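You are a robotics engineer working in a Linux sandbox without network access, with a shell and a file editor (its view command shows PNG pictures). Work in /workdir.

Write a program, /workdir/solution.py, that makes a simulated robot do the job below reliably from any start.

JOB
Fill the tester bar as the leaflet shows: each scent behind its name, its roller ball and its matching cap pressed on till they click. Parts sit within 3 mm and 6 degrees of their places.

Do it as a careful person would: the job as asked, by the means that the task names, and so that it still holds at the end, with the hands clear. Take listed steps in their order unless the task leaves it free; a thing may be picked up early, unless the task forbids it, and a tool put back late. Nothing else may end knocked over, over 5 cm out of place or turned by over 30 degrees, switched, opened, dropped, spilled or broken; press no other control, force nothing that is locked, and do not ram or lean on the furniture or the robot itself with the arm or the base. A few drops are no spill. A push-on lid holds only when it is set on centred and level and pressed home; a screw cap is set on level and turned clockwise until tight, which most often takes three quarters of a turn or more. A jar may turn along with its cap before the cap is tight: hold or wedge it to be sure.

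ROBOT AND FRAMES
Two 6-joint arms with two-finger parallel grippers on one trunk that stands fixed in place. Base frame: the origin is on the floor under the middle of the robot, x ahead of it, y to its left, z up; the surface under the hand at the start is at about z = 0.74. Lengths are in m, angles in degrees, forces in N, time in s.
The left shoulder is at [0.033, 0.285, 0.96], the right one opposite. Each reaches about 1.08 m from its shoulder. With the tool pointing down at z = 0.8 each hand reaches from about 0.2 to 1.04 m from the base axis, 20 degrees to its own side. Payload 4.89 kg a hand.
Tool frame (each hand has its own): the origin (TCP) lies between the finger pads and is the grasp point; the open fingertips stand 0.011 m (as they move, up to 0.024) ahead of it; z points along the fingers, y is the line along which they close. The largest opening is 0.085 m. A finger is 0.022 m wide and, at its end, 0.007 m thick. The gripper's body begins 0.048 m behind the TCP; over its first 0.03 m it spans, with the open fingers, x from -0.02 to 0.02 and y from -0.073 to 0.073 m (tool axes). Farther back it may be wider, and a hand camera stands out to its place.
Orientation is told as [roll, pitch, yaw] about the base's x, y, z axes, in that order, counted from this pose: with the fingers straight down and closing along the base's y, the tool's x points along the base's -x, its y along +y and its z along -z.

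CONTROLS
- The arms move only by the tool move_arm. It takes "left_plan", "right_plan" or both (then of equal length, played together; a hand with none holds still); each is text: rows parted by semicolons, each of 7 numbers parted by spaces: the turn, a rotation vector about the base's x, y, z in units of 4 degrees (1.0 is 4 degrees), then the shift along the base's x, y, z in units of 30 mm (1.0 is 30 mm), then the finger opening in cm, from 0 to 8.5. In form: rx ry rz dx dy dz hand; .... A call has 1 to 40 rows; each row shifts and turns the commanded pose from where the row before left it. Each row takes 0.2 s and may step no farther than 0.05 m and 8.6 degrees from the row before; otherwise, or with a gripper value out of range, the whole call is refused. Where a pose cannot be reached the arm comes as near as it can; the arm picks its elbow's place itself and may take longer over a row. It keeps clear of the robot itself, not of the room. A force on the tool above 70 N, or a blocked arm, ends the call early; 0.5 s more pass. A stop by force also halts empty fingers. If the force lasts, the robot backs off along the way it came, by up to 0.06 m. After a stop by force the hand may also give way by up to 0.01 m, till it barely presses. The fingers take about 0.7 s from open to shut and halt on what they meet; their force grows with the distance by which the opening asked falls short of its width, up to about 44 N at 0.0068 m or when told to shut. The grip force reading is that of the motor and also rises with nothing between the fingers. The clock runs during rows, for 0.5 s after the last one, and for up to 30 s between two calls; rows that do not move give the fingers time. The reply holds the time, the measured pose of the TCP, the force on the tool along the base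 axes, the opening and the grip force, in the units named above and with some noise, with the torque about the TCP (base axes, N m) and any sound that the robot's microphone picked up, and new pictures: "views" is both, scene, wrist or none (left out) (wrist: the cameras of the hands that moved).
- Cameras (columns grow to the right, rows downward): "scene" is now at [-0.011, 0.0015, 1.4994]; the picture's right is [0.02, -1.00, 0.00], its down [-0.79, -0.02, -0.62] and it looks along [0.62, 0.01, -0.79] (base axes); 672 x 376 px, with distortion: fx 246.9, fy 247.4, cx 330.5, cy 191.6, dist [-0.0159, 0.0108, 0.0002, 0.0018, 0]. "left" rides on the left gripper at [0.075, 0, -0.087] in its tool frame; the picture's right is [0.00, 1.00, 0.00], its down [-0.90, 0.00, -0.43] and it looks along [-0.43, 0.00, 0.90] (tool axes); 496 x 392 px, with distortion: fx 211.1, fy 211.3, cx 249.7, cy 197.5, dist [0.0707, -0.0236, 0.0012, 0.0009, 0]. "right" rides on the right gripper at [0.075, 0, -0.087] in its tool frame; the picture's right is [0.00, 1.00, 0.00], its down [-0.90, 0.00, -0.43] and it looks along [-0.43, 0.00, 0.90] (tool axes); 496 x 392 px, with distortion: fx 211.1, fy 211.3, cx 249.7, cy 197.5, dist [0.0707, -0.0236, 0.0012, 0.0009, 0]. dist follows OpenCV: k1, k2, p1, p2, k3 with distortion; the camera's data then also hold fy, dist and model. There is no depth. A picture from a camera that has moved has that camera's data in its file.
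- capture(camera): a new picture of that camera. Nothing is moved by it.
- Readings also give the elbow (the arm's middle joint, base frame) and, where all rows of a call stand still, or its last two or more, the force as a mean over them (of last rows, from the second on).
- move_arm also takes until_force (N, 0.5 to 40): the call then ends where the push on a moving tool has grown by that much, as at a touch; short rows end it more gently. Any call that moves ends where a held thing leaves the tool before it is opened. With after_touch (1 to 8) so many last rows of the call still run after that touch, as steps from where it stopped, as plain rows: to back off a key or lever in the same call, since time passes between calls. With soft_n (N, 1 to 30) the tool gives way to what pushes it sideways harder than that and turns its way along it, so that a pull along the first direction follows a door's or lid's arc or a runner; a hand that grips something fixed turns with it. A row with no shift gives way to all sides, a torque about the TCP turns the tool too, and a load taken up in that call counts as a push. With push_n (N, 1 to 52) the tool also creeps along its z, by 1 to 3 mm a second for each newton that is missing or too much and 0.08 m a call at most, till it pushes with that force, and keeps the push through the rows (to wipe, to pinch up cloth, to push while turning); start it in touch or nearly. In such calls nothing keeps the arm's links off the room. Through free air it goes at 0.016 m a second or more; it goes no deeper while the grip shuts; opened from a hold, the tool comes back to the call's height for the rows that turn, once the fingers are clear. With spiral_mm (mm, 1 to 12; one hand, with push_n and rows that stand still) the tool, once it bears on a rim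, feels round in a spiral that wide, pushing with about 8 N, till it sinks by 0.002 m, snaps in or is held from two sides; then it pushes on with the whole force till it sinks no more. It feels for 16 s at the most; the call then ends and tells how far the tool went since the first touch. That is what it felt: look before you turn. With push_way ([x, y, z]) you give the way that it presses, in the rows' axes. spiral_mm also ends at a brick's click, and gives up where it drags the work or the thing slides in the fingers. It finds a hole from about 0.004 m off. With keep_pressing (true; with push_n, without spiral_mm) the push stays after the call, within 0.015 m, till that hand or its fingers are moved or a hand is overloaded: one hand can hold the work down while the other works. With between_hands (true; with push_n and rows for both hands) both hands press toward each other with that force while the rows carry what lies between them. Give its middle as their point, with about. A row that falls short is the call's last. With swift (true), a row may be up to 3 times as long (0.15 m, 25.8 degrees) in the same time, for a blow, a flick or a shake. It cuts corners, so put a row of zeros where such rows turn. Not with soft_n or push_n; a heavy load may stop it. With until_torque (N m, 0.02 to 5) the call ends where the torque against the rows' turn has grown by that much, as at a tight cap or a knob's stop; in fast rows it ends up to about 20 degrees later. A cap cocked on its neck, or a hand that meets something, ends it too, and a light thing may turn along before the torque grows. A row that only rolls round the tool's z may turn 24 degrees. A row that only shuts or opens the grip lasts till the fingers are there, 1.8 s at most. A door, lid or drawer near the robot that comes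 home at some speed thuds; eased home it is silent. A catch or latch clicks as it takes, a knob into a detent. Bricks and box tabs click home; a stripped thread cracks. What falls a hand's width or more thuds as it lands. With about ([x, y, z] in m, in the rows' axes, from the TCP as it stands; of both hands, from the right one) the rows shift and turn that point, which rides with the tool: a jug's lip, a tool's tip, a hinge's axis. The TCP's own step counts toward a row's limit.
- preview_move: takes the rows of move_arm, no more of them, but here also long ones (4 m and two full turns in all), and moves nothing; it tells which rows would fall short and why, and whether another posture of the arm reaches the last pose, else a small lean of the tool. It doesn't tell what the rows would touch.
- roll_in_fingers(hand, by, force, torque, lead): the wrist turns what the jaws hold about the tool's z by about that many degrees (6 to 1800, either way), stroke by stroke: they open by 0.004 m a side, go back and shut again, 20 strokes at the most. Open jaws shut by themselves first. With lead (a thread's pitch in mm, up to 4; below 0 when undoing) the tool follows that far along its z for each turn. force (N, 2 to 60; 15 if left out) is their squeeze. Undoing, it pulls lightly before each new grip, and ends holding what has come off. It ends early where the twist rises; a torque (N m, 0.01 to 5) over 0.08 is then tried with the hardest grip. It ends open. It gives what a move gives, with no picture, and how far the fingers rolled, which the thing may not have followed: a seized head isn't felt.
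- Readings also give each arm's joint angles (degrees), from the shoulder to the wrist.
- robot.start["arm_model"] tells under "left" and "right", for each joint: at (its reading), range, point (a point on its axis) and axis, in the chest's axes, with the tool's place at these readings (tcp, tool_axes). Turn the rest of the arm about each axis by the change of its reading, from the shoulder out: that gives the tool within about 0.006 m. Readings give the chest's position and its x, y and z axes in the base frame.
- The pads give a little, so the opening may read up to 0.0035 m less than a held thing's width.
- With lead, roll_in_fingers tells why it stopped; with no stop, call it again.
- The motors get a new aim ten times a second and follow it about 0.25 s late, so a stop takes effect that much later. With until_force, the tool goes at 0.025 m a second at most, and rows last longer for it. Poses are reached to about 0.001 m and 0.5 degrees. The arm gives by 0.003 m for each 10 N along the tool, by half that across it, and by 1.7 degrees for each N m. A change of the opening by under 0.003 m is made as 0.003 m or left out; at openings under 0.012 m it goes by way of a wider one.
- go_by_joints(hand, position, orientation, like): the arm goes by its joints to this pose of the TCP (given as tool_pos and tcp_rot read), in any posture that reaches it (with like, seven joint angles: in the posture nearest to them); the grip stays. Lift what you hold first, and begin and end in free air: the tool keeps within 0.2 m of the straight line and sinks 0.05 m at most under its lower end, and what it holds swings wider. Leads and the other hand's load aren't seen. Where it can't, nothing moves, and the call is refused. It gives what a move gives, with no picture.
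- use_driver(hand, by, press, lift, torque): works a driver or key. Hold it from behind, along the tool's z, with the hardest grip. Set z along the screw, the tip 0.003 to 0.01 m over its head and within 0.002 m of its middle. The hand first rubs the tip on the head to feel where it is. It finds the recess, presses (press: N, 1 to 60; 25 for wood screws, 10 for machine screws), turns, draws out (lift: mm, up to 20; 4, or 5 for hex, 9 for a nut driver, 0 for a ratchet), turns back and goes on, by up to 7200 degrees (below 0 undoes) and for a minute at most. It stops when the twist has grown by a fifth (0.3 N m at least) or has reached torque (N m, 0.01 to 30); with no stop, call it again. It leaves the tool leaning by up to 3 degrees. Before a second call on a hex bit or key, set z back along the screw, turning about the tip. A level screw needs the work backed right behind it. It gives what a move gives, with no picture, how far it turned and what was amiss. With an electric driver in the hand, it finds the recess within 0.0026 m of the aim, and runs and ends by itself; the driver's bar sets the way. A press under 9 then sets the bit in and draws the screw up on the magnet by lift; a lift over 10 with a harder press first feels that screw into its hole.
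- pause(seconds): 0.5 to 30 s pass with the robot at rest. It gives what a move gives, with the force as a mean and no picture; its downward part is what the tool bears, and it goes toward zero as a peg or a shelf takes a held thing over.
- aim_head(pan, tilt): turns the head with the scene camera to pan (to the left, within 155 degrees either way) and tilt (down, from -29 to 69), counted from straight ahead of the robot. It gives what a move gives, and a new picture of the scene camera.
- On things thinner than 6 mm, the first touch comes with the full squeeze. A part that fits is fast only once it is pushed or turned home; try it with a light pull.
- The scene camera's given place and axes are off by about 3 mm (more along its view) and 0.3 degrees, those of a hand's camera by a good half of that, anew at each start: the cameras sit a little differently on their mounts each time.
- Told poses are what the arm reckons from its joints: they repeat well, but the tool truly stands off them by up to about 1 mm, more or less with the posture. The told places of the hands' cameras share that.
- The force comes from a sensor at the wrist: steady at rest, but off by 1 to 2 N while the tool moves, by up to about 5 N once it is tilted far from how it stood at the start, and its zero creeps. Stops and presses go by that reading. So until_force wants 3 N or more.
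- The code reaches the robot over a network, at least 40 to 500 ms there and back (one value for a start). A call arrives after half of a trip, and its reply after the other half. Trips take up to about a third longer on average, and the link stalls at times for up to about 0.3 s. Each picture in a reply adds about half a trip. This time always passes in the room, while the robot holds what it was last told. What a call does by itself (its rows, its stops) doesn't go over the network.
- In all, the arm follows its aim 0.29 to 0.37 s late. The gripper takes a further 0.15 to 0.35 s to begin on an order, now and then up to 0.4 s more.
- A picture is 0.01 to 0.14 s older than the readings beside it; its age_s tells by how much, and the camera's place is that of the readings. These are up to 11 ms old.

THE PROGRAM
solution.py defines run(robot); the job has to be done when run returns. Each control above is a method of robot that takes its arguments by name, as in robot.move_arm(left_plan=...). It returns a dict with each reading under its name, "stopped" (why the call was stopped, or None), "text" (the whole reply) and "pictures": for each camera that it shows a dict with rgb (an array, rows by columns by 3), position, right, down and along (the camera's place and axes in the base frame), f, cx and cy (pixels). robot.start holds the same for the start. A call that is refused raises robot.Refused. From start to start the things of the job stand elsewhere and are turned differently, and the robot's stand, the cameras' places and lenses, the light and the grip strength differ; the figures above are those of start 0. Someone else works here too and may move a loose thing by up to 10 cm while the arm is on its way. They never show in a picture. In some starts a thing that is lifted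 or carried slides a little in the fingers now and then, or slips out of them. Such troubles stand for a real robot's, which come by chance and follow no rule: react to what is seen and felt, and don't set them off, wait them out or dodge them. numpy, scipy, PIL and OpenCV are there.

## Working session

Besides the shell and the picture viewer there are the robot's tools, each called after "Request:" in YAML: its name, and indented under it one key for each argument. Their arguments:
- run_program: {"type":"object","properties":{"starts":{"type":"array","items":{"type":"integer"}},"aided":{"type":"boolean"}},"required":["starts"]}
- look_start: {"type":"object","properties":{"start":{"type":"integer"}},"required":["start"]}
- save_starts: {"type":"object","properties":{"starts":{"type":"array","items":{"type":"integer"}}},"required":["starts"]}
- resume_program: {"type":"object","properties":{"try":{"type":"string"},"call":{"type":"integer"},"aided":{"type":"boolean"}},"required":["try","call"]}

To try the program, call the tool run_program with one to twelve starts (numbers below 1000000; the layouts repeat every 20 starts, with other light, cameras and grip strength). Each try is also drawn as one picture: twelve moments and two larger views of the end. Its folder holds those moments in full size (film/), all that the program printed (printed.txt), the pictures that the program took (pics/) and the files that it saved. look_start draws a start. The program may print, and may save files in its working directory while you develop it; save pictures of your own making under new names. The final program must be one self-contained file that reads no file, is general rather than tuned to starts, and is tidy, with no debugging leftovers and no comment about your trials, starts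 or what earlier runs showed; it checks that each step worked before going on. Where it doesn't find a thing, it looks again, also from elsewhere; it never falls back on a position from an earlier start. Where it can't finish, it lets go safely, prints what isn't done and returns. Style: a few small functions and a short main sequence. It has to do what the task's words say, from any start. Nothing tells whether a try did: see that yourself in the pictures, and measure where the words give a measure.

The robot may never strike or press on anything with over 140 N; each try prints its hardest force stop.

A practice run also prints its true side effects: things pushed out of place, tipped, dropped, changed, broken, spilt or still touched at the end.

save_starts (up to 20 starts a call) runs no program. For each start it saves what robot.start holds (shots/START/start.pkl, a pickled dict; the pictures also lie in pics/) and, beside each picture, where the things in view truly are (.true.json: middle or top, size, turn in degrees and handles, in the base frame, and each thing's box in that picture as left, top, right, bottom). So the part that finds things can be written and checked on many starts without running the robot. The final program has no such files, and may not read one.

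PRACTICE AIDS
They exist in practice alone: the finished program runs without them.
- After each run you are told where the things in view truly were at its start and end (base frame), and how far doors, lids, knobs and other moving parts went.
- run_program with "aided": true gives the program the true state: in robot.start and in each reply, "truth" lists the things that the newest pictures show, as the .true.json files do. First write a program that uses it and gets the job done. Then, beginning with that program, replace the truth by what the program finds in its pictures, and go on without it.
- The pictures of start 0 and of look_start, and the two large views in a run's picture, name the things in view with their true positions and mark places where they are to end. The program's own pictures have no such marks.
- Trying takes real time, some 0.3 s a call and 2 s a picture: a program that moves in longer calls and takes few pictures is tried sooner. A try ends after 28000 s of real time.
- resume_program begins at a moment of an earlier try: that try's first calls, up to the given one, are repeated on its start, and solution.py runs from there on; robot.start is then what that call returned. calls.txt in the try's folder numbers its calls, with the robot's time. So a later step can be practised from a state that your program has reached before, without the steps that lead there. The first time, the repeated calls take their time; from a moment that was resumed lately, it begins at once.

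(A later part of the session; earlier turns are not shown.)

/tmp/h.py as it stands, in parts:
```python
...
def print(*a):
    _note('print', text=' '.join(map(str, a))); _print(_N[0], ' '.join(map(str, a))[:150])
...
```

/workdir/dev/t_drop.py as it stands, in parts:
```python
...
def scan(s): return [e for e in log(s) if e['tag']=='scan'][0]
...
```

```bash
cd /workdir/dev; cat p4.py
```

```text
# ---------------------------------------------------------------- the bench

BAR_SHELL = lattice(np.linspace(-0.048, 0.048, 17), np.linspace(-0.162, 0.162, 55), [0])


class Bench:
    """The robot, and what it knows of the bar, the parts and the other things on the table."""

    def __init__(self, robot):
        self.robot, self.parts = robot, list_parts()
        self.arms = [Arm(robot, "left"), Arm(robot, "right")]
        self.bar, self.clutter, self.busy, self.surveys = None, None, None, 0

    def use(self, arm):
        """Park the other arm, so that this one has the table."""
        if self.busy is not arm:
            self.arms[arm is self.arms[0]].park()
            self.busy = arm
        return arm

    def find_bar(self):
        """Spot the bar with the head's camera, or else with a hand's."""
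        self.bar = spot_bar(View(self.robot.start["pictures"]["scene"]))
        for x, y in itertools.product((0.55, 0.7, 0.4), (0, -0.15, 0.15)):
            if self.bar is None:
                arm = self.use(self.arms[y <= 0])
                self.bar = spot_bar(arm.look_from(tool((x, y, TABLE + 0.28))))
        if self.bar is None:
            raise Setback("the bar is not to be seen")

    def calibrate(self, arm):
        """Find how a hand's camera sits on its mount, by looking at the bar's names from several sides."""
        self.use(arm)
        for _ in range(3):
            views = []
            for yaw, offset in ((0, (0, 0, 0.216)), (0, (0.01, 0, 0.126)),
                                (70, (-0.02, 0.02, 0.126)), (-70, (-0.02, -0.02, 0.126))):
                arm.travel(tool(self.bar[:3, 3] + offset, yaw), TABLE + 0.16)
                views.append(arm.look())
            rough = spot_bar(views[0])
            if rough is not None:
                self.bar, share, mount = fit(views, LABELS, rough, (10, 10, 0.3, 0, 0, 3),
                                             (3, 3, 3, 0.3, 0.3, 0.3), (6, 4, 3, 2, 2))
                if share > 0.8:
                    arm.mount = arm.mount @ mount
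                    return
        raise Setback("the names on the bar are not to be made out")

    def sight_bar(self, views):
        """Correct the bar's frame by these views, and tell whether they show it."""
        for rough in itertools.chain([self.bar], map(spot_bar, views)):
            if rough is not None:
                pose, share, _ = fit(views, LABELS, rough, (5, 5, 0.1, 0, 0, 2), reaches=(5, 3, 2, 2))
                if share > 0.7:
                    self.bar = pose
                    for part in self.parts:
                        if part.done:
                            part.pose = pose @ frame(part.seat)
                    return True
        return False

    def scan(self):
        """Pairs of pictures from all over the table, taken from other places each time."""
        views, nudge = [], 0.04 * np.array([np.sin(2.4 * self.surveys), np.sin(1.5 * self.surveys)])
        self.surveys += 1
        rows = [(-0.20, -0.06, 0.08, 0.22), (0.22, 0.08, -0.06, -0.20)]
        stations = [self.bar[:2, 3] + nudge + (dx, dy) for i, dy in enumerate((0.30, 0.12, -0.06, -0.26))
                    for dx in rows[i % 2]]
        for arm in sorted(self.arms, key=lambda arm: arm is not self.busy):
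            for x, y in stations:
                if (y > 0) == (arm.sign > 0):
                    poses = [[tool((x + dx + step, y + step, TABLE + 0.26)) for step in (-0.014, 0.014)]
                             for dx in (0, -0.03, 0.03, -0.06, 0.06, -0.09, -0.12)]
                    for pose in next((pair for pair in poses if all(map(arm.reaches, pair))), []):
                        views.append(self.use(arm).look_from(pose))
        return views

    def survey(self):
        """Find the bar, the parts that are still to do, and what else stands on the table."""
        views = self.scan()
        near = sorted(views, key=lambda view: norm(view.pose[:2, 3] - self.bar[:2, 3] + (0.1, 0)))
        if not self.sight_bar(near[:4]):
            raise Setback("the bar is not to be seen")
        cloud = relief(views)
        self.locate(views, cloud)
        known = np.vstack([carried(self.bar, BAR_SHELL)] + self.shells())
        self.clutter = on_edges(views, cloud[cKDTree(known).query(cloud)[0] > 0.013])

    def locate(self, views, cloud):
        """Give each part that is still to do the free place that looks most like it."""
        solid, to_bar = cKDTree(cloud), inv(self.bar)
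        todo = [part for part in self.parts if not part.done]

        def loose(spot):
            x, y, _ = carried(to_bar, spot)
            return (abs(x) > 0.048 or abs(y) > 0.162) and abs(x) < 0.42 and abs(y) < 0.55

        def loose_and_solid(spot):
            return loose(spot) and solid.query(spot)[0] < 0.008

        offers = []
        for kind, colour in {(part.kind, part.colour) for part in todo if part.kind is not CARD}:
            for lying in (False, True) if kind is CAP else (False,):
                allowed, keep = (loose_and_solid, 10) if kind is ROLLER else (loose, 3)
                for score, pose in search(views, kind, colour, lying, allowed, keep):
                    if score > kind.likeness:
                        offers.append((score - 0.3 * norm(pose[:2, 3] - self.bar[:2, 3]), kind, colour, pose))
        for part in todo:
            part.pose = spot_card(views) if part.kind is CARD else None
        for _, kind, colour, pose in sorted(offers, key=lambda offer: -offer[0]):
            middle = carried(pose, (0, 0, kind.height / 2))
            takers = [part for part in todo if (part.kind, part.colour) == (kind, colour) and part.pose is None]
            if takers and all(norm((part.middle - middle)[:2]) > 0.018 for part in todo if part.pose is not None):
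                takers[0].pose = pose

    def shells(self, but=()):
        return [carried(part.pose, part.kind.shell) for part in self.parts
                if part.pose is not None and part not in but]

    def obstacles(self, part):
        """The things that a hand has to keep clear of while it handles this part, each as points."""
        stack = [part, part.below, part.below and part.below.below]
        return [self.clutter, carried(self.bar, BAR_SHELL)] + self.shells(stack)

    def free_spot(self, part):
        """A place on the table before the bar, with room to both sides."""
        spots = lattice(np.arange(0.38, 0.55, 0.01), np.arange(-0.2, 0.21, 0.01), [0])[:, :2]
        room = cKDTree(np.vstack(self.obstacles(part))[:, :2] * (1, 0.5)).query(spots * (1, 0.5))[0]
        return np.r_[spots[np.argmax(np.minimum(room, 0.11) - 0.1 * abs(spots[:, 1]))], TABLE]


# ---------------------------------------------------------------- grips

@dataclass
class Grip:
    pose: np.ndarray        # of the tool, in the part's frame
    width: float

    @property
    def opening(self):
        return max(self.width + 0.013, 0.026)


def grip_on(part, yaw, lean, width=None):
    """The grip with the hand at this yaw and lean, and the fingertips just past the place to hold."""
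    kind = part.kind
    pivot = part.middle if part.lying else carried(part.pose, UP * kind.hold)
    spare = min(0.008, pivot[2] - TABLE - 0.002) - 0.011 * abs(np.sin(np.radians(lean)))
    pose = tool(pivot, yaw, lean) @ frame(UP * (spare / np.cos(np.radians(lean)) - TIPS))
    return Grip(inv(part.pose) @ pose, width or 2 * kind.radius)


def grips_on(part):
    if part.lying:
        along = heading(part.pose[:3, 2])
        return [grip_on(part, along + turn, lean, part.kind.height if turn % 180 else None)
                for turn in (0, 90, 180, 270) for lean in ((0,) if turn % 180 else (0, -15, 15, -30, 30))]
    yaws = heading(part.pose[:3, 0]) + np.array([-90, 90]) if part.kind is CARD else range(-165, 166, 15)
    return [grip_on(part, yaw, lean) for yaw in yaws for lean in (0, -12, 12, -24, 24)]


def spins(pose):
    return [shifted(pose, STILL, UP * turn) for turn in range(0, 360, 15)]


def travel_height(part):
    return TRAVEL + 0.04 * (part.kind is CARD)


def plan(bench, part, grips, goals):
    """The arm, grip and goal with which the hand keeps clearest, most upright and least turned."""
    def near(pose):
        groups = [points[norm(points[:, :2] - pose[:2, 3], axis=1) < 0.22] for points in bench.obstacles(part)]
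        return [points for points in groups if len(points)]

    def cost(arm, pose, opening, groups):
        if not (arm.reaches(pose) and arm.reaches(raised(pose, travel_height(part)))):
            return np.inf
        _, pitch, yaw = angles(pose)
        crowding = sum(np.exp(-clearance(points, pose, opening) / 0.005) for points in groups)
        return 5 * crowding + abs(pitch) / 30 + abs(yaw) / 400 + 0.1 * (arm is not bench.busy)

    here, there = near(part.pose), near(goals[0])
    picks = [(cost(arm, part.pose @ grip.pose, grip.opening, here), arm, grip) for arm in bench.arms for grip in grips]
    best, least = None, np.inf
    for first, arm, grip in sorted(picks, key=lambda pick: pick[0]):
        for goal in goals if first < least else ():
            total = first + cost(arm, goal @ grip.pose, grip.opening, there)
            if total < least:
                best, least = (arm, grip, goal), total
    if best is None:
        raise Setback("it is out of reach")
    return best


# ---------------------------------------------------------------- handling

RETRIES = [STILL] + [radius * np.array([np.cos(a), np.sin(a), 0])
                     for radius in (0.001, 0.002) for a in np.radians((0, 180, 60, 240, 120, 300))]


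def pick(arm, part, grip):
    """Look at a part from two sides, take hold of it, and return its frame in the tool's."""
    above = raised(part.pose @ grip.pose)
    sides = [above @ frame(turn=UP * turn) @ frame((back, 0, 0)) for back in (0.06, 0) for turn in (90, -90)]
    if part.kind is CARD:
        sides = [pose for pose in sides if pose[:3, 0] @ part.pose[:3, 0] < 0]
    sides = [] if part.lying else [pose for pose in sides if arm.reaches(pose)]
    views = [arm.look_from(min(sides[:2], key=lambda pose: abs(angles(pose)[2]), default=above))]
    if not refit(views, part):
        raise Setback("it is not where it was")
    arm.opening = grip.opening
    arm.travel(shifted(part.pose @ grip.pose, UP * 0.055))
    if not refit(views + [arm.look()], part):
        raise Setback("it is not where it was")
    target = part.pose @ grip.pose
    arm.move(shifted(target, UP * 0.045))
    if arm.lower(arm.pose[2, 3] - target[2, 3], 8, 0.004):
        raise Setback("the fingers met something")
    held = inv(grip.pose)
    held[[0, 2], 3] = carried(inv(arm.pose), part.pose[:3, 3])[[0, 2]]
    arm.grip(0)
    if abs(arm.width - grip.width) > 0.002:
        arm.grip(max(grip.opening, arm.width + 0.006))
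        raise Setback("the fingers did not get it")
    arm.source = arm.pose
    return held


def carry(arm, part, pose):
    """Bring the held part over a pose of the tool."""
    width = arm.width
    arm.travel(raised(pose, travel_height(part)), travel_height(part))
    if abs(arm.width - width) > 0.002:
        raise Setback("it slipped from the fingers")


def look_at_seat(bench, arm, part):
    """Bring the held part over its seat, keeping it upright, and see where the bar now stands."""
    over = tool(np.r_[carried(bench.bar, part.seat)[:2], BAR_TOP], 0, angles(arm.pose)[1]) @ frame(-UP * 0.18)
    for shift in ((0, 0, 0), (-0.06, 0, 0), (-0.06, 0.08, 0), (-0.06, -0.08, 0), (0.05, 0, 0.04)):
        station = raised(shifted(over, shift), travel_height(part))
        if arm.reaches(station):
            carry(arm, part, station)
            if bench.sight_bar([arm.look()]):
                return
    raise Setback("the bar is not to be seen")


def insert(arm, part, held, goal):
    """Lower the held part into a seat, feeling round if it catches."""
    kind = part.kind
    carry(arm, part, goal @ inv(held))
    for offset in RETRIES:
        arm.settle(shifted(goal, offset + UP * (kind.entry + 0.008)) @ inv(held), held[:3, 3])
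        if not arm.lower(kind.entry + 0.018, 12):
            raise Setback("it met no seat")
        if (arm.pose @ held)[2, 3] < goal[2, 3] + kind.short:
            return
        arm.move(shifted(arm.pose, UP * 0.008))
    raise Setback("it did not go in")


def set_down(arm, pose):
    """Lower what the hand holds till it bears on something near this pose of the tool, and let go."""
    arm.travel(shifted(pose, UP * 0.03), TRAVEL + 0.04)
    arm.lower(0.04, 5)
    arm.grip(max(arm.width + 0.013, 0.026))


def press(arm, part, clicks):
    """Press on a part's top with the shut fingers till it clicks."""
    top = carried(part.pose, UP * part.kind.height)
    arm.move(shifted(arm.pose, UP * (top[2] + TIPS + 0.02 - arm.pose[2, 3])))
    arm.move(tool(top + UP * (TIPS + 0.015), angles(arm.pose)[2]))
    arm.grip(0)
    unloaded = arm.push
    arm.lower(0.025, 10)
    for _ in range(10):
        if arm.clicks > clicks:
            return
        if arm.push - unloaded < 50:
            arm.play([(STILL, -UP * 0.0015)] * 2)
    raise Setback("it did not click")


def shift_part(bench, part, grips, goals):
    """Move a part to one of these frames on the table."""
    arm, grip, goal = plan(bench, part, grips, goals)
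    set_down(arm, goal @ inv(pick(bench.use(arm), part, grip)))
    part.pose = goal


def stand_up(bench, part):
    """Lay a lying part in the open, see which end is its top, and stand it on its foot."""
    spot = bench.free_spot(part)
    shift_part(bench, part, grips_on(part),
               [resting(part.kind, spot + UP * part.kind.radius, toward) for toward in (90, -90)])
    views = [bench.busy.look_from(tool(part.middle - 0.075 * toward + UP * 0.13, heading(toward)))
             for toward in (part.pose[:3, 2], -part.pose[:3, 2])]
    if not refit(views, part):
        raise Setback("it rolled away")
    if end_shade(views[0], part) > end_shade(views[1], part):
        part.pose = part.pose @ frame(UP * part.kind.height, (180, 0, 0))
    shift_part(bench, part, [grip_on(part, heading(part.pose[:3, 2]), 50)], spins(frame(spot)))


def fit_in(bench, part):
    """Take a standing part and put it in its seat."""
    seat = bench.bar @ frame(part.seat)
    arm, grip, goal = plan(bench, part, grips_on(part), [seat] if part.kind is CARD else spins(seat))
    goal = inv(bench.bar) @ goal
    held = pick(bench.use(arm), part, grip)
    look_at_seat(bench, arm, part)
    clicks, goal = arm.clicks, bench.bar @ goal
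    insert(arm, part, held, goal)
    arm.grip(grip.opening)
    part.pose = goal
    if part.kind.clicks and arm.clicks == clicks:
        press(arm, part, clicks)
    part.done = True


def withdraw(arm):
    """Put back whatever the hand holds, and go up."""
    if arm.source is not None and arm.width > 0.001:
        set_down(arm, arm.source)
    arm.source = None
    arm.move(raised(arm.pose))


def next_part(parts):
    """The part to do next, in the leaflet's order."""
    ready = [part for part in parts if not part.done and part.tries < 4 and (not part.below or part.below.done)]
    return min(ready, key=lambda part: (KINDS.index(part.kind), part.tries, part.lying), default=None)


def fill(bench):
    stale = True
    while part := next_part(bench.parts):
        try:
            if stale or part.pose is None:
                bench.survey()
                stale, part = False, next_part(bench.parts)
            if part.pose is None:
                raise Setback("it is not to be seen")
            if part.lying:
                stand_up(bench, part)
            fit_in(bench, part)
        except Setback as setback:
            print(f"{part.name}: {setback}")
            part.tries, stale = part.tries + 1, True
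            withdraw(bench.busy)


def inspect(bench):
    """Look at the filled bar, and strike out the parts that do not show in their seats."""
    arm = bench.busy
    views = [arm.look_from(tool(carried(bench.bar, (-0.06, y, TRAVEL - BAR_TOP)))) for y in (0.1, 0, -0.1)]
    bench.sight_bar(views)
    for part in bench.parts:
        if part.done and part.kind in (CAP, CUP, CARD):
            seat = part.pose
            seen = refit(sorted(views, key=lambda view: -abs(view.pose[1, 3] - seat[1, 3])), part)
            print("inspect", part.name, seen, np.round((part.pose - seat)[:3, 3] * 1000, 1))
            part.done = seen and norm((part.pose - seat)[:3, 3]) < 0.005


def run(robot):
    bench = Bench(robot)
    try:
        bench.find_bar()
        for arm in bench.arms:
            bench.calibrate(arm)
        fill(bench)
        inspect(bench)
        bench.busy.park()
    except (Setback, robot.Refused) as setback:
        print(f"Stopped: {setback}")
    undone = [part.name for part in bench.parts if not part.done]
    print("Not done: " + ", ".join(undone) if undone else "The tester bar is filled.")
```

```bash
cd /workdir/dev; for f in lg.py t_cl.py t_drop.py t_white2.py t_near2.py t_lie.py; do echo "=== $f"; cat $f; done; ls ../runs
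```

```text
=== lg.py
import pickle,glob,json,sys,cv2,numpy as np
from sol import *
np.set_printoptions(suppress=True,linewidth=200,precision=4)
def rd(s,run='*'): return sorted(glob.glob(f'/workdir/runs/{run}_start{s}'))[-1]
def log(s,run='*'): return pickle.load(open(rd(s,run)+'/log.pkl','rb'))
def things(d):
    t=d.get('truth') or []; return t['things'] if isinstance(t,dict) else t
import functools
@functools.cache
def files(s,run='*'):
    F=sorted((f for f in glob.glob(f'{rd(s,run)}/pics/*.json') if '/000_' not in f),key=lambda f:int(f.split('/')[-1].split('_')[0]))
    return dict(zip([e['call'] for e in log(s,run) if e['tag']=='call' and e['name']=='capture'],F))
def montage(items,cols=3,k=1.0,out='/tmp/a.png'):
    ims=[]
    for s,n in items:
        im=cv2.resize(pic(s,n)['rgb'][::-1,::-1,::-1].copy(),None,fx=k,fy=k,interpolation=cv2.INTER_AREA);cv2.putText(im,f'{s}:{n}',(5,18),0,.6,(0,255,255),2);ims.append(im)
    while len(ims)%cols: ims.append(ims[0]*0)
    cv2.imwrite(out,np.vstack([np.hstack(ims[i:i+cols]) for i in range(0,len(ims),cols)]))
def pic(s,n,run='*'):
    f=files(s,run)[n];p=json.load(open(f));p['rgb']=cv2.imread(f[:-4]+'png')[...,::-1];p['side']=f.split('_')[-1][:-5];p['file']=f[:-4]+'png';return p
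def mounts(L): return {e['side']:e['mount'] for e in L if e['tag']=='calibrate'}
def view(s,n,L,run='*'):
    p=pic(s,n,run);return View(p,mounts(L)[p['side']])
def calls(L): return {e['call']:e for e in L if e['tag']=='call'}
def nearest(d,name,p):
    c=[t for t in things(d) if name in t['name']]
    return min(c,key=lambda t:norm(np.subtract(t['centre'],p))) if c else None
def key(name): return 'roller' if 'roller' in name else 'cap' if 'cap' in name else name.split()[0]+' tester' if 'bottle' in name else name
def show(s,a,b,name=None,run='*'):
    for e in log(s,run):
        if a<=e['call']<=b:
            if e['tag']=='call':
                d=e['d'];sd=e['side'];o=f"{e['call']} {e['name'][:3]} {sd[0]}"
                if sd+'_tool_pos' in d:
                    p=d[sd+'_tool_pos'];o+=f" t{d['time_s']:.0f} {p} {d[sd+'_tcp_rot']} F{d[sd+'_ft_force']} w{d[sd+'_gripper_width']}"
                    if 'until_force' in e['args']: o+=' uf%g'%e['args']['until_force']
                    if d['stopped']: o+=' TOUCH' if 'as much as' in d['stopped'] else ' STOP '+d['stopped'][:150]
                    if d.get('heard'): o+=' HEARD '+str(d['heard'])
                    t=name and nearest(d,name,p)
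                    if t: o+=f" | {t['centre']} y{t['yaw']:.0f} t{t['tilt']}"
                print(o)
            else: print('   *',e['tag'],{k:(v[:3,3].round(4).tolist()+(angles(v).round().tolist() if k in('grasp','release') else v[:3,2].round(2).tolist()) if getattr(v,'shape',0)==(4,4) else np.round(v,4).tolist() if k in('gaps','shade') else v) for k,v in e.items() if k not in('tag','call','cpu','clutter','parts','d','mount','first')})
if __name__=='__main__':
    a=sys.argv;show(int(a[1]),int(a[2]),int(a[3]),a[4] if len(a)>4 else None)
=== t_cl.py
from lg import *
from top import top
def sviews(s,k=0):
    L=log(s);e=[x for x in L if x['tag']=='survey'][k];return e,[view(s,n,L) for n in files(s) if e['first']<n<=e['call']]
if __name__=='__main__':
    s=int(sys.argv[1]);e,W=sviews(s);P=list_parts();print(len(W))
    sh=[carried(e['parts'][p.name],p.kind.shell) for p in P if e['parts'][p.name] is not None]+[carried(e['bar'],BAR_SHELL)]
    clouds=[stereo(a,b) for a,b in zip(W[::2],W[1::2])];pts=np.vstack(clouds)
    D=np.array([cKDTree(c).query(pts,distance_upper_bound=.006)[0] for c in clouds if len(c)])
    ims=[]
    for r,v in ((.004,3),(.004,4),(.003,3),(.003,4)):
        C=thinned(pts[(D<r).sum(0)>=v],.003);C=C[cKDTree(np.vstack(sh)).query(C)[0]>.01];ims.append(top(C,sh,e['bar'],k=900))
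    cv2.imwrite('/tmp/a.png',np.vstack([np.hstack(ims[:2]),np.hstack(ims[2:])]))
=== t_drop.py
from lg import *
S=(60,61,62,63,66,67)
def scan(s): return [e for e in log(s) if e['tag']=='scan'][0]
def dviews(s):
    L=log(s);e=scan(s);return [view(s,n,L) for n in files(s) if e['first']<n<=e['call']]
if __name__=='__main__':
  for s in S:
    L=log(s);T=scan(s)['T'];print('==',s)
    for e in L:
        if e['tag']=='drop':
            c=[t for t in T if key(e['part']) in t['name']]
            if 'roller' in e['part'] or 'cap' in e['part']: print('  ',e['part'],e['h'],e['at'].round(3));continue
            t=min(c,key=lambda t:norm(t['centre']-e['at'])) if c else None
            print('  ',e['part'],e['h'],t and ('%.0f mm'%(norm((t['centre']-e['at'])[:2])*1000),t['centre'][2],t['tilt']))
    print('   rollers',[(t['centre'],t['tilt']) for t in T if 'roller' in t['name']])
=== t_white2.py
from t_drop import *
from t_cl import sviews
import time,warnings
warnings.simplefilter('ignore')
def pale_spots(views, z):
    xs, ys = np.arange(0.26, 1.0, 0.0015), np.arange(-0.6, 0.55, 0.0015)
    grid = lattice(xs, ys, [z]).reshape(len(xs), len(ys), 3)
    layers = []
    for view in views:
        pixels = view.project(grid)
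        shown = (sample(view.clear, pixels) > 0) & (norm(grid - view.pose[:3, 3], axis=-1) < 0.48)
        layers.append(np.ma.array(sample(view.rgb.min(2), pixels), mask=~shown))
    plan = np.float32(np.ma.median(np.ma.array(layers), axis=0).filled(0))
    plan = cv2.morphologyEx(plan, cv2.MORPH_CLOSE, np.ones((5, 5)))
    strokes = [cv2.line(np.zeros((21, 21), np.uint8), (10 - dx, 10 - dy), (10 + dx, 10 + dy), 1)
               for dx, dy in np.int32(np.round(rings((10, 0), count=24)[:12, :2]))]
    light = cv2.GaussianBlur(plan - np.max([cv2.morphologyEx(plan, cv2.MORPH_OPEN, s) for s in strokes], axis=0), (0, 0), 2)
    peaks = (light == cv2.dilate(light, np.ones((11, 11)))) & (light > 0.025)
    return sorted(zip(light[peaks], map(tuple,grid[peaks])), reverse=True)
def truth_of(L,a,b):
    T=[]
    for e in L:
        if e.get('name')=='capture' and a<e['call']<=b:
            for t in things(e['d']):
                if all(t['name']!=u['name'] or norm(np.subtract(t['centre'],u['centre']))>.008 for u in T): T.append(t)
    return T
if __name__=='__main__':
  for s in map(int,sys.argv[1:]):
    L=log(s)
    if s<60: e,W=sviews(s,1 if s==48 else 0)
    else: e,W=scan(s),dviews(s)
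    T=truth_of(L,e['first'],e['call']);bar=[e for e in L if e['tag']=='survey'][0]['bar'];print('==',s)
    def loose(spot):
        x,y,_=carried(inv(bar),spot);return (abs(x)>.048 or abs(y)>.162) and abs(x)<.42 and abs(y)<.55
    def lab(m):
        t=min(T,key=lambda t:norm((t['centre']-m)[:2]));d=norm((t['centre']-m)[:2])
        return f"{t['name'].replace('tester ','')[:6]}/t{t['tilt']}/z{t['centre'][2]}/{d*1000:.0f}" if d<.012 else f'?{m[:2].round(2)}'
    for z in (TABLE+.008,TABLE+.0225):
        t=time.time();P=[(v,np.array(p)) for v,p in pale_spots(W,z) if loose(p)][:9];o=[]
        for v,p in P:
            fl=TABLE if z<.75 else TABLE+.0145;sc=[]
            for floor,lying in ((TABLE if z<.75 else ROLLER.foot,False),(fl,True)):
                G=[resting(ROLLER,np.r_[p[:2],floor],t_) for t_ in ((0,45,90,135) if lying else (None,))];G=max(G,key=lambda g:likeness(W,ROLLER,PALE,g))
                good=list(itertools.compress(W,overlaps(W,ROLLER,PALE,G)>.25))
                if good: G,sh,_=fit(good,[(PALE,ROLLER.coloured[lying])],G,(5,5,.5,0,0,20*lying))
                sc.append(likeness(W,ROLLER,PALE,G))
            o.append(f'{v:.3f} {lab(p)} S{sc[0]:.2f} L{sc[1]:.2f}')
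        print(' ',z,'%.0fs'%(time.time()-t),' | '.join(o))
=== t_near2.py
from t_near import *
word,r,k,n=sys.argv[1],int(sys.argv[2]),float(sys.argv[3]),int(sys.argv[4]);rows=[]
kind={'roller':ROLLER,'bottle':BOTTLE,'cup':CUP}[word]
for s,L,e in nears(word):
    t=e['t'];c=np.array(t['centre']);colour=SCENTS[t['name'].split()[0]] if kind is BOTTLE else PALE if kind is ROLLER else TAN
    g=dict(e['got']);V={i:view(s,g[i],L) for i in g};floor=TABLE+.0145 if kind is ROLLER and c[2]>.755 else TABLE
    W=dviews(s);F=search(W,kind,colour,floor,True,lambda p:norm((p-c)[:2])<(.03 if kind is CUP else .012),1)
    if not F: print(s,'none');continue
    row=[];o=f"{s} z{c[2]} sc {F[0][0]:.2f}"
    for idx in ((0,),(0,1),(2,3)):
        vs=[V[i] for i in idx if i in V]
        if not vs: row.append(np.zeros((int(2*r*k),)*2+(3,),np.uint8));continue
        p=Part('',kind,colour,None,pose=F[0][1]);refit(vs,p);lk=likeness(vs[-1:],kind,colour,p.pose);P,sh=right_way_round(vs,p)
        err=(carried(P,UP*kind.height/2)-c)*1000
        o+=f" | {len(vs)} lk {lk:.2f} h {heading(P[:3,2]):.0f} m {abs(sh[0]-sh[1])/max(sh):.2f} e {err[:2].round(1)}"
        v=vs[-1];im=crop(v,c,r,k);px=lambda X:np.int32((r-(v.project(X)-v.project(c)))*k)
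        cv2.polylines(im,[cv2.convexHull(px(carried(P,kind.coloured[True])))],True,(0,255,0),1);cv2.circle(im,tuple(map(int,px(carried(P,UP*kind.height)))),4,(0,0,255),-1);row.append(im)
    print(o);row=np.hstack(row);cv2.putText(row,f"{s}",(3,14),0,.5,(0,0,255),1);rows.append(row)
rows=rows[:n]
while len(rows)%3: rows.append(rows[0]*0)
cv2.imwrite(sys.argv[5],np.vstack([np.hstack(rows[i:i+3]) for i in range(0,len(rows),3)]))
=== t_lie.py
from t_drop import *
import time
TRAY=TABLE+.0145
def truth(s):
    T=[]
    for t in scan(s)['T']:
        if all(t['name']!=u['name'] or norm(np.subtract(t['centre'],u['centre']))>.008 for u in T): T.append(t)
    return T
for s in map(int,sys.argv[1:]):
    W=dviews(s);T=truth(s);bar=[e for e in log(s) if e['tag']=='survey'][0]['bar'];solid=cKDTree(relief(W));print('==',s)
    def loose(spot):
        x,y,_=carried(inv(bar),spot);return (abs(x)>.048 or abs(y)>.162) and abs(x)<.42 and abs(y)<.55
    def lab(kind,P):
        m=middle_of(kind,P);t=min(T,key=lambda t:norm((t['centre']-m)[:2]));d=norm((t['centre']-m)[:2])
        return f"{t['name'].replace('tester ','')[:12]}/t{t['tilt']}/z{t['centre'][2]}/{d*1000:.0f}" if d<.025 else f'?{m[:2].round(2)}'
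    for floor,lying in ((TABLE+.006,False),(TABLE,False),(TABLE,True),(TRAY,True)):
        t=time.time();F=search(W,ROLLER,PALE,floor,lying,loose,12)
        print(' roller',floor,lying,'%.0fs'%(time.time()-t),[f"{sc:.2f} {lab(ROLLER,P)} s{solid.query(middle_of(ROLLER,P))[0]*1000:.0f}" for sc,P in sorted(F,key=lambda f:-f[0]) if sc>.45])
    for lying in (False,True): print(' cup',lying,[f"{sc:.2f} {lab(CUP,P)}" for sc,P in search(W,CUP,TAN,TABLE,lying,loose,3)])
    for name,c in SCENTS.items():
        if any(name in t['name'] and t['tilt']>10 for t in T):
            print(' ',name,*[f"| {k.name}{'L' if l else ''} "+', '.join(f"{sc:.2f} {lab(k,P)}" for sc,P in search(W,k,c,TABLE,l,loose,2) if sc>.45) for k in (BOTTLE,CAP) for l in (False,True)])
002_start0
003_start0
004_start0
005_start0
006_start12
006_start13
006_start17
006_start4
006_start5
006_start9
007_start20
007_start21
007_start22
007_start23
007_start24
007_start25
007_start26
007_start27
007_start28
007_start29
008_start30
008_start31
008_start32
008_start33
008_start34
008_start35
008_start36
008_start37
008_start38
008_start39
009_start40
009_start41
009_start42
009_start43
009_start44
009_start45
010_start0
010_start4
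011_start46
011_start47
011_start48
011_start49
011_start50
011_start51
011_start52
011_start53
011_start54
011_start55
011_start56
011_start57
012_start60
012_start61
012_start62
012_start63
012_start66
012_start67
```

View /workdir/start0/pics/000_scene.png

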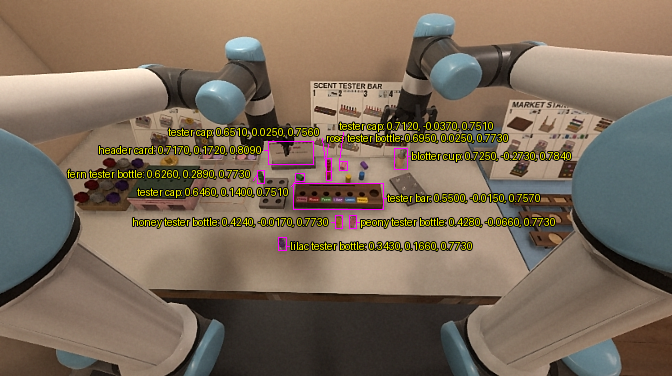

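```bash
cd /workdir/dev; cat t_near.py crop.py; ls ../runs/012_start60; python3 -c "
from t_drop import *
for t in scan(60)['T'][:40]: print(t['name'],t['centre'],t.get('size'),t['tilt'])
"
```

```text
from t_drop import *
def nears(word):
    for s in S:
        L=log(s);seen=[]
        for e in L:
            if e['tag']=='near' and word in e['t']['name'] and e['got'] and all(norm(np.subtract(e['t']['centre'],c))>.01 for c in seen):
                seen.append(e['t']['centre']);yield s,L,e
def crop(v,P,r,k):
    x,y=v.project(np.array(P));im=cv2.getRectSubPix(np.uint8(np.clip(v.rgb*200,0,255)),(2*r,2*r),(x,y))
    return cv2.resize(im[::-1,::-1,::-1],None,fx=k,fy=k,interpolation=cv2.INTER_CUBIC)
if __name__=='__main__':
    word,r,k,n=sys.argv[1],int(sys.argv[2]),float(sys.argv[3]),int(sys.argv[4]);rows=[]
    for s,L,e in nears(word):
        g=dict(e['got']);row=[crop(view(s,g[i],L),e['t']['centre'],r,k) if i in g else np.zeros((int(2*r*k),)*2+(3,),np.uint8) for i in range(4)]
        row=np.hstack(row);cv2.putText(row,f"{s} {e['score']:.2f} z{e['t']['centre'][2]}",(3,14),0,.5,(0,0,255),1);rows.append(row)
    rows=rows[:n]
    if len(rows)%2: rows.append(rows[0]*0)
    cv2.imwrite(sys.argv[5],np.vstack([np.hstack(rows[i:i+2]) for i in range(0,len(rows),2)]))
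from lg import *
def crops(s,calls_,P,r=40,k=4,n=6,L=None):
    L=L or log(s);V=[view(s,c,L) for c in calls_];out=[]
    V=[v for v in V if all(r<a<b-r for a,b in zip(v.project(np.array(P)),(496,392))) and sample(v.clear,v.project(np.array([P])))[0]>.9]
    for v in sorted(V,key=lambda v:norm(v.pose[:3,3]-P))[:n]:
        x,y=np.int32(v.project(np.array(P)));out.append(cv2.resize(np.uint8(np.clip(v.rgb[y-r:y+r,x-r:x+r][::-1,::-1,::-1]*200,0,255)),None,fx=k,fy=k,interpolation=cv2.INTER_CUBIC))
    while len(out)<n: out.append(np.zeros((2*r*k,2*r*k,3),np.uint8))
    return np.hstack(out)
def scalls(s,k):
    e=[x for x in log(s) if x['tag']=='survey'][k];return [n for n in files(s) if e['first']<n<=e['call']]
if __name__=='__main__':
    a=crops(48,scalls(48,1),(.446,-.101,.747),r=20,k=6);b=crops(54,scalls(54,1),(.686,-.292,.757),r=60,k=2);c=crops(48,scalls(48,0),(.601,-.233,.757),r=20,k=6)
    cv2.imwrite('/tmp/a.png',np.vstack([a,c,b]))
calls.txt
film
film.png
log.pkl
pics
printed.txt
solution.py
tester bar [0.55, -0.015, 0.757] [0.324, 0.096, 0.034] 0
peony tester bottle [0.462, -0.031, 0.75] [0.02, 0.02, 0.066] 90
rose tester bottle [0.756, -0.014, 0.75] [0.02, 0.02, 0.066] 90
fern tester bottle [0.626, 0.289, 0.773] [0.02, 0.02, 0.066] 0
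lilac tester bottle [0.343, 0.166, 0.773] [0.02, 0.02, 0.066] 0
lagoon tester bottle [0.805, 0.213, 0.773] [0.02, 0.02, 0.066] 0
honey tester bottle [0.38, 0.004, 0.75] [0.02, 0.02, 0.066] 90
blotter cup [0.725, -0.272, 0.785] [0.034, 0.034, 0.089] 0
header card [0.717, 0.172, 0.809] [0.17, 0.003, 0.13] 2
roller ball [0.627, -0.248, 0.757] [0.013, 0.013, 0.023] 0
tester cap [0.672, -0.103, 0.751] [0.022, 0.022, 0.032] 90
tester cap [0.674, 0.144, 0.751] [0.022, 0.022, 0.032] 90
tester cap [0.644, 0.142, 0.751] [0.022, 0.022, 0.032] 90
tester cap [0.715, -0.125, 0.751] [0.022, 0.022, 0.032] 90
roller ball [0.543, -0.284, 0.757] [0.013, 0.013, 0.023] 2
tester cap [0.648, -0.113, 0.756] [0.022, 0.022, 0.032] 0
roller ball [0.605, -0.271, 0.761] [0.013, 0.013, 0.023] 90
roller ball [0.622, -0.311, 0.761] [0.013, 0.013, 0.023] 90
roller ball [0.648, -0.289, 0.76] [0.013, 0.013, 0.023] 109
```

```bash
cd /workdir/dev; python3 t_near.py cup 110 0.8 6 /tmp/a.png
```

```text
(no output)
```

View /tmp/a.png

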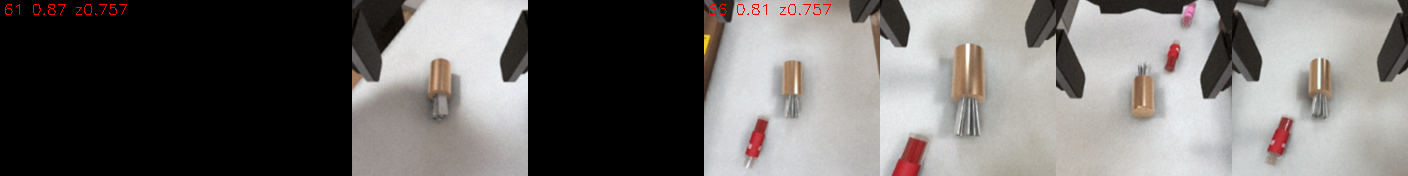

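```bash
cd /workdir/dev; cat st2.py; python3 st2.py 30 31 32 33 34 35 36 37 38 39 40 41 42 43 44 45 48 49 50 52 53 54 55 57 2>&1 | tail -40 | cut -c1-220
```

```text
from lg import *
def stats(s,verbose=True):
    L=log(s);C=calls(L);out=[]
    for i,e in enumerate(L):
        if e['tag']=='plan': pl=e
        if e['tag']=='refit': rf=e
        if e['tag']=='insert':
            cs=[C[n] for n in range(e['first']+1,e['call']+1)];lows=[c for c in cs if c['args'].get('until_force')];sd=cs[0]['side']
            pk=[x for x in L[:i] if x['tag']=='pick'][-1]
            kind=[k for k in KINDS if k.name in e['part']][0]
            mid=carried(rf['pose'],UP*kind.height/2);t=nearest(C[rf['call']-1]['d'],key(e['part']),mid)
            ve=(mid-t['centre'])*1000 if t else np.zeros(3)*np.nan
            pre=C[lows[0]['call']-1]['d'];P=tool(pre[sd+'_tool_pos'],*pre[sd+'_tcp_rot'][::-1])@pk['held'];mid=carried(P,UP*kind.height/2)
            t=nearest(pre,key(e['part']),mid);he=(mid-t['centre'])*1000 if t else np.zeros(3)*np.nan
            b=nearest(pre,'tester bar',mid);B=frame([*b['centre'][:2],BAR_TOP],UP*(b['yaw']+90)) if b else None
            nx=[x for x in L[i:i+40] if x['tag'] in('press','fit_in','print')]
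            out.append(dict(s=s,part=e['part'],kind=kind.name,n=len(lows),ok=e['ok'],lean=angles(pl['grasp'])[1],ve=ve,he=he,tilt=t and t['tilt'],depth=(e['pose'][2,3]-e['goal'][2,3])*1000,gaps=np.array(pl['gaps'])*1000,side=sd[0],call=e['call'],
               push=nx[0].get('push') if nx else None,miss=(P[:2,3]-e['goal'][:2,3])*1000))
    return out
if __name__=='__main__':
    R=[r for s in sys.argv[1:] for r in stats(int(s))]
    for r in R:
        if r['n']>1 or not r['ok'] or r['gaps'].min()<3 or (r['tilt'] or 0)>2 or np.abs(r['he']).max()>2.5: print(r['s'],r['call'],r['part'],r['side'],'n',r['n'],r['ok'],'lean %.0f'%r['lean'],'ve',r['ve'].round(1),'he',r['he'].round(1),'tilt',r['tilt'],'d %.1f'%r['depth'],'gaps',r['gaps'].round())
    for k in KINDS:
        Q=[r for r in R if r['kind']==k.name];ve=np.array([r['ve'] for r in Q]);he=np.array([r['he'] for r in Q]);g=np.abs(np.nan_to_num(he,nan=99)).max(1)<6
        d=[r['depth'] for r in Q if r['ok']];pu=[r['push'] for r in Q if r['push'] is not None]
        print(k.name,len(Q),'first try',sum(r['n']==1 for r in Q),'leaned',sum(abs(r['lean'])>1 for r in Q),'ve',np.nanmedian(ve,0).round(1),np.nanstd(ve[np.abs(ve).max(1)<6],0).round(1),'he',he[g].mean(0).round(1),he[g].std(0).round(1),'depth',np.percentile(d,[0,50,100]).round(1),'press',len(pu),np.percentile(pu,[0,50,100]).round() if pu else '','miss',np.std([r['miss'] for r in Q]).round(2))
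Traceback (most recent call last):
  File "/workdir/dev/st2.py", line 21, in <module>
    R=[r for s in sys.argv[1:] for r in stats(int(s))]
                                        ~~~~~^^^^^^^^
  File "/workdir/dev/st2.py", line 3, in stats
    L=log(s);C=calls(L);out=[]
  File "/workdir/dev/lg.py", line 5, in log
    def log(s,run='*'): return pickle.load(open(rd(s,run)+'/log.pkl','rb'))
                                           ~~~~^^^^^^^^^^^^^^^^^^^^^^^^^^^
FileNotFoundError: [Errno 2] No such file or directory: '/workdir/runs/008_start30/log.pkl'
```

```bash
cd /workdir/dev; S=$(ls ../runs/00[89]_*/log.pkl ../runs/011_*/log.pkl | sed 's/.*start//; s/.log.pkl//'); echo $S; python3 st2.py $S 2>&1 | tail -40 | cut -c1-220
```

```text
40 41 42 43 44 45 48 49 50 52 53 54 55 57
49 252 rose roller ball r n 1 True lean 0 ve [-45.    9.9   0.9] he [  0.3 -42.9  16.5] tilt 0 d 1.8 gaps [26. 25.]
49 503 lilac cap r n 1 True lean 0 ve [  85.1 -187.8  -66.4] he [  1.8 -86.7  32.6] tilt 0 d 0.9 gaps [18. 25.]
49 528 lagoon cap r n 1 True lean 0 ve [ 92.1  -8.4 -65.9] he [  0.8 -43.4  32.8] tilt 0 d 0.5 gaps [22. 22.]
49 544 honey cap r n 1 True lean 0 ve [113.   -0.1 -65.8] he [  1.5 -87.4  33.5] tilt 0 d 1.7 gaps [16. 21.]
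50 208 honey bottle l n 2 True lean 0 ve [-1.4 -0.4  1. ] he [-0.1  1.1  1.3] tilt 1 d 0.8 gaps [12. 22.]
50 225 peony roller ball r n 1 True lean 0 ve [-44.7 -14.    0.4] he [-109.4  379.4   78.5] tilt 0 d 1.2 gaps [ 16. 115.]
50 350 honey roller ball r n 1 True lean 0 ve [  33.8 -278.9  -62.6] he [ -0.3 -44.8  15.8] tilt 0 d 0.4 gaps [95. 25.]
50 460 lagoon cap r n 4 True lean 0 ve [148.3 -93.  -65.4] he [ -0.3 -88.9  33.4] tilt 0 d 1.3 gaps [51. 25.]
50 512 lilac cap r n 1 True lean 0 ve [-165.7  -29.7  -66. ] he [  0.4 -44.9  33.4] tilt 0 d 1.5 gaps [102.  22.]
50 582 honey cap r n 2 True lean 0 ve [-165.3  -30.   -66. ] he [   0.1 -132.9   32.8] tilt 0 d 0.9 gaps [102.  21.]
52 215 peony roller ball l n 1 True lean 0 ve [-47.   -0.2   0.9] he [ 18.2 350.8  77.9] tilt 0 d 1.5 gaps [ 16. 137.]
52 286 lilac roller ball r n 1 True lean 0 ve [-92.6   0.1   0.8] he [ -3.8 -42.8  16.1] tilt 0 d 1.5 gaps [64. 25.]
52 420 lilac cap r n 1 True lean 0 ve [-1.   1.3  0.3] he [ -7.5 -86.8  33.1] tilt 0 d 1.7 gaps [46. 25.]
52 464 lagoon cap r n 5 True lean 0 ve [ 97.4 -88.4 -65.2] he [ -10.2 -130.7   33.3] tilt 0 d 1.0 gaps [23. 22.]
52 496 honey cap r n 2 True lean 0 ve [ 21.1 -57.    5.2] he [ -13.1 -173.8   32.7] tilt 0 d 0.2 gaps [14. 21.]
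53 161 fern bottle l n 3 True lean 0 ve [-0.1 -0.2 -0.6] he [-0.3  0.7 -0.7] tilt 1 d -0.4 gaps [30. 22.]
53 231 peony roller ball r n 1 True lean 0 ve [-43.7  12.3   1.1] he [-108.3  389.4   78.2] tilt 0 d 2.0 gaps [15. 96.]
53 309 lilac roller ball r n 1 True lean 0 ve [-87.9  25.2   1.1] he [  1.7 -44.1  15.4] tilt 0 d 0.6 gaps [69. 25.]
53 458 lilac cap r n 1 True lean 0 ve [  99.4 -208.   -66.3] he [  1.3 -44.5  33. ] tilt 0 d -0.0 gaps [20. 21.]
53 474 lagoon cap r n 1 True lean 0 ve [  96.4 -125.2  -66.4] he [  2.7 -88.5  33.4] tilt 0 d 0.6 gaps [25. 22.]
53 492 honey cap r n 1 True lean -24 ve [ 97.  -18.2 -66.3] he [   4.4 -132.5   32.7] tilt 0 d 0.5 gaps [13. 21.]
54 138 rose bottle l n 3 True lean 0 ve [ 1.  -0.7 -1.3] he [-0.1 -1.2 -1.8] tilt 1 d -1.3 gaps [56. 22.]
54 226 peony roller ball l n 1 True lean 0 ve [-45.9  -0.9   0.7] he [-52.7 341.   78. ] tilt 0 d 1.5 gaps [ 16. 106.]
54 278 fern roller ball l n 1 True lean 0 ve [-44.6  -1.1   1. ] he [  0.5 -44.1  14.8] tilt 0 d 2.1 gaps [19. 25.]
54 404 lilac cap l n 1 True lean 0 ve [-45.2 -79.    4.4] he [  1.5 -44.1  33.7] tilt 0 d 1.1 gaps [28. 22.]
54 429 lagoon cap l n 1 True lean 0 ve [-10.9  80.2   4.7] he [  1.6 -88.   33.2] tilt 0 d 0.9 gaps [23. 21.]
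54 551 honey cap l n 1 True lean 0 ve [-175.6  -78.8  -66. ] he [   2.2 -132.3   33.7] tilt 0 d -3.1 gaps [115.  21.]
55 185 lagoon bottle l n 3 True lean -12 ve [ 1.4 -0.8 -0.4] he [ 0.4  0.8 -0.6] tilt 1 d -0.7 gaps [ 9. 22.]
55 247 rose roller ball r n 1 True lean 0 ve [-54.   37.2   0.6] he [  0.5 -42.7  15.3] tilt 0 d 1.4 gaps [23. 25.]
55 353 honey roller ball r n 1 True lean 0 ve [ -94.1 -240.9  -62.5] he [  0.1 -43.5  15.7] tilt 0 d 0.5 gaps [88. 25.]
55 447 lagoon cap r n 1 True lean 0 ve [111.7 -81.8 -65.2] he [  0.7 -86.9  33.1] tilt 0 d 0.9 gaps [30. 25.]
55 466 honey cap r n 1 True lean 0 ve [112.4  19.4 -66.3] he [   0.7 -131.3   33.1] tilt 0 d 0.8 gaps [14. 21.]
55 529 lilac cap r n 1 True lean 0 ve [-265.4   20.2  -66. ] he [  0.7 -43.1  33.7] tilt 0 d 0.4 gaps [94. 22.]
57 324 lagoon roller ball r n 1 True lean 0 ve [ 0.5 -0.2  0.5] he [  0.2 -43.6  15.2] tilt 0 d 1.4 gaps [14. 25.]
57 474 honey cap r n 1 True lean 0 ve [-0.3  0.1  0.3] he [  0.1 -43.6  33.2] tilt 0 d 1.4 gaps [24. 21.]
bottle 85 first try 75 leaned 9 ve [ 0.4 -0.2 -0.6] [1.  0.6 0.7] he [ 0.2  0.  -0.5] [0.6 0.9 0.9] depth [-3.  -0.5  1.1] press 0  miss 0.32
roller ball 83 first try 80 leaned 3 ve [-0.1 -0.2  0.8] [0.5 0.6 0.3] he [0.1 0.  0.5] [0.4 0.6 0.5] depth [0.  1.6 3.2] press 66 [15. 23. 31.] miss 0.33
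cap 82 first try 74 leaned 15 ve [ 0.1 -0.4 -0.2] [0.6 0.9 0.4] he [-0.   0.  -0.1] [0.5 0.7 0.5] depth [-3.1  0.9  2.7] press 57 [15. 24. 29.] miss 0.3
blotter cup 13 first try 13 leaned 4 ve [0.  0.2 0.9] [0.7 0.9 0.4] he [ 0.1 -0.   0.3] [0.3 1.  0.6] depth [-1.1  0.5  0.9] press 0  miss 0.27
header card 14 first try 13 leaned 2 ve [-2.1 -0.2  0.1] [0.9 1.  0. ] he [ 0.1 -0.4  0.2] [0.4 0.6 0.3] depth [-0.3  0.1  0.6] press 0  miss 0.33
```

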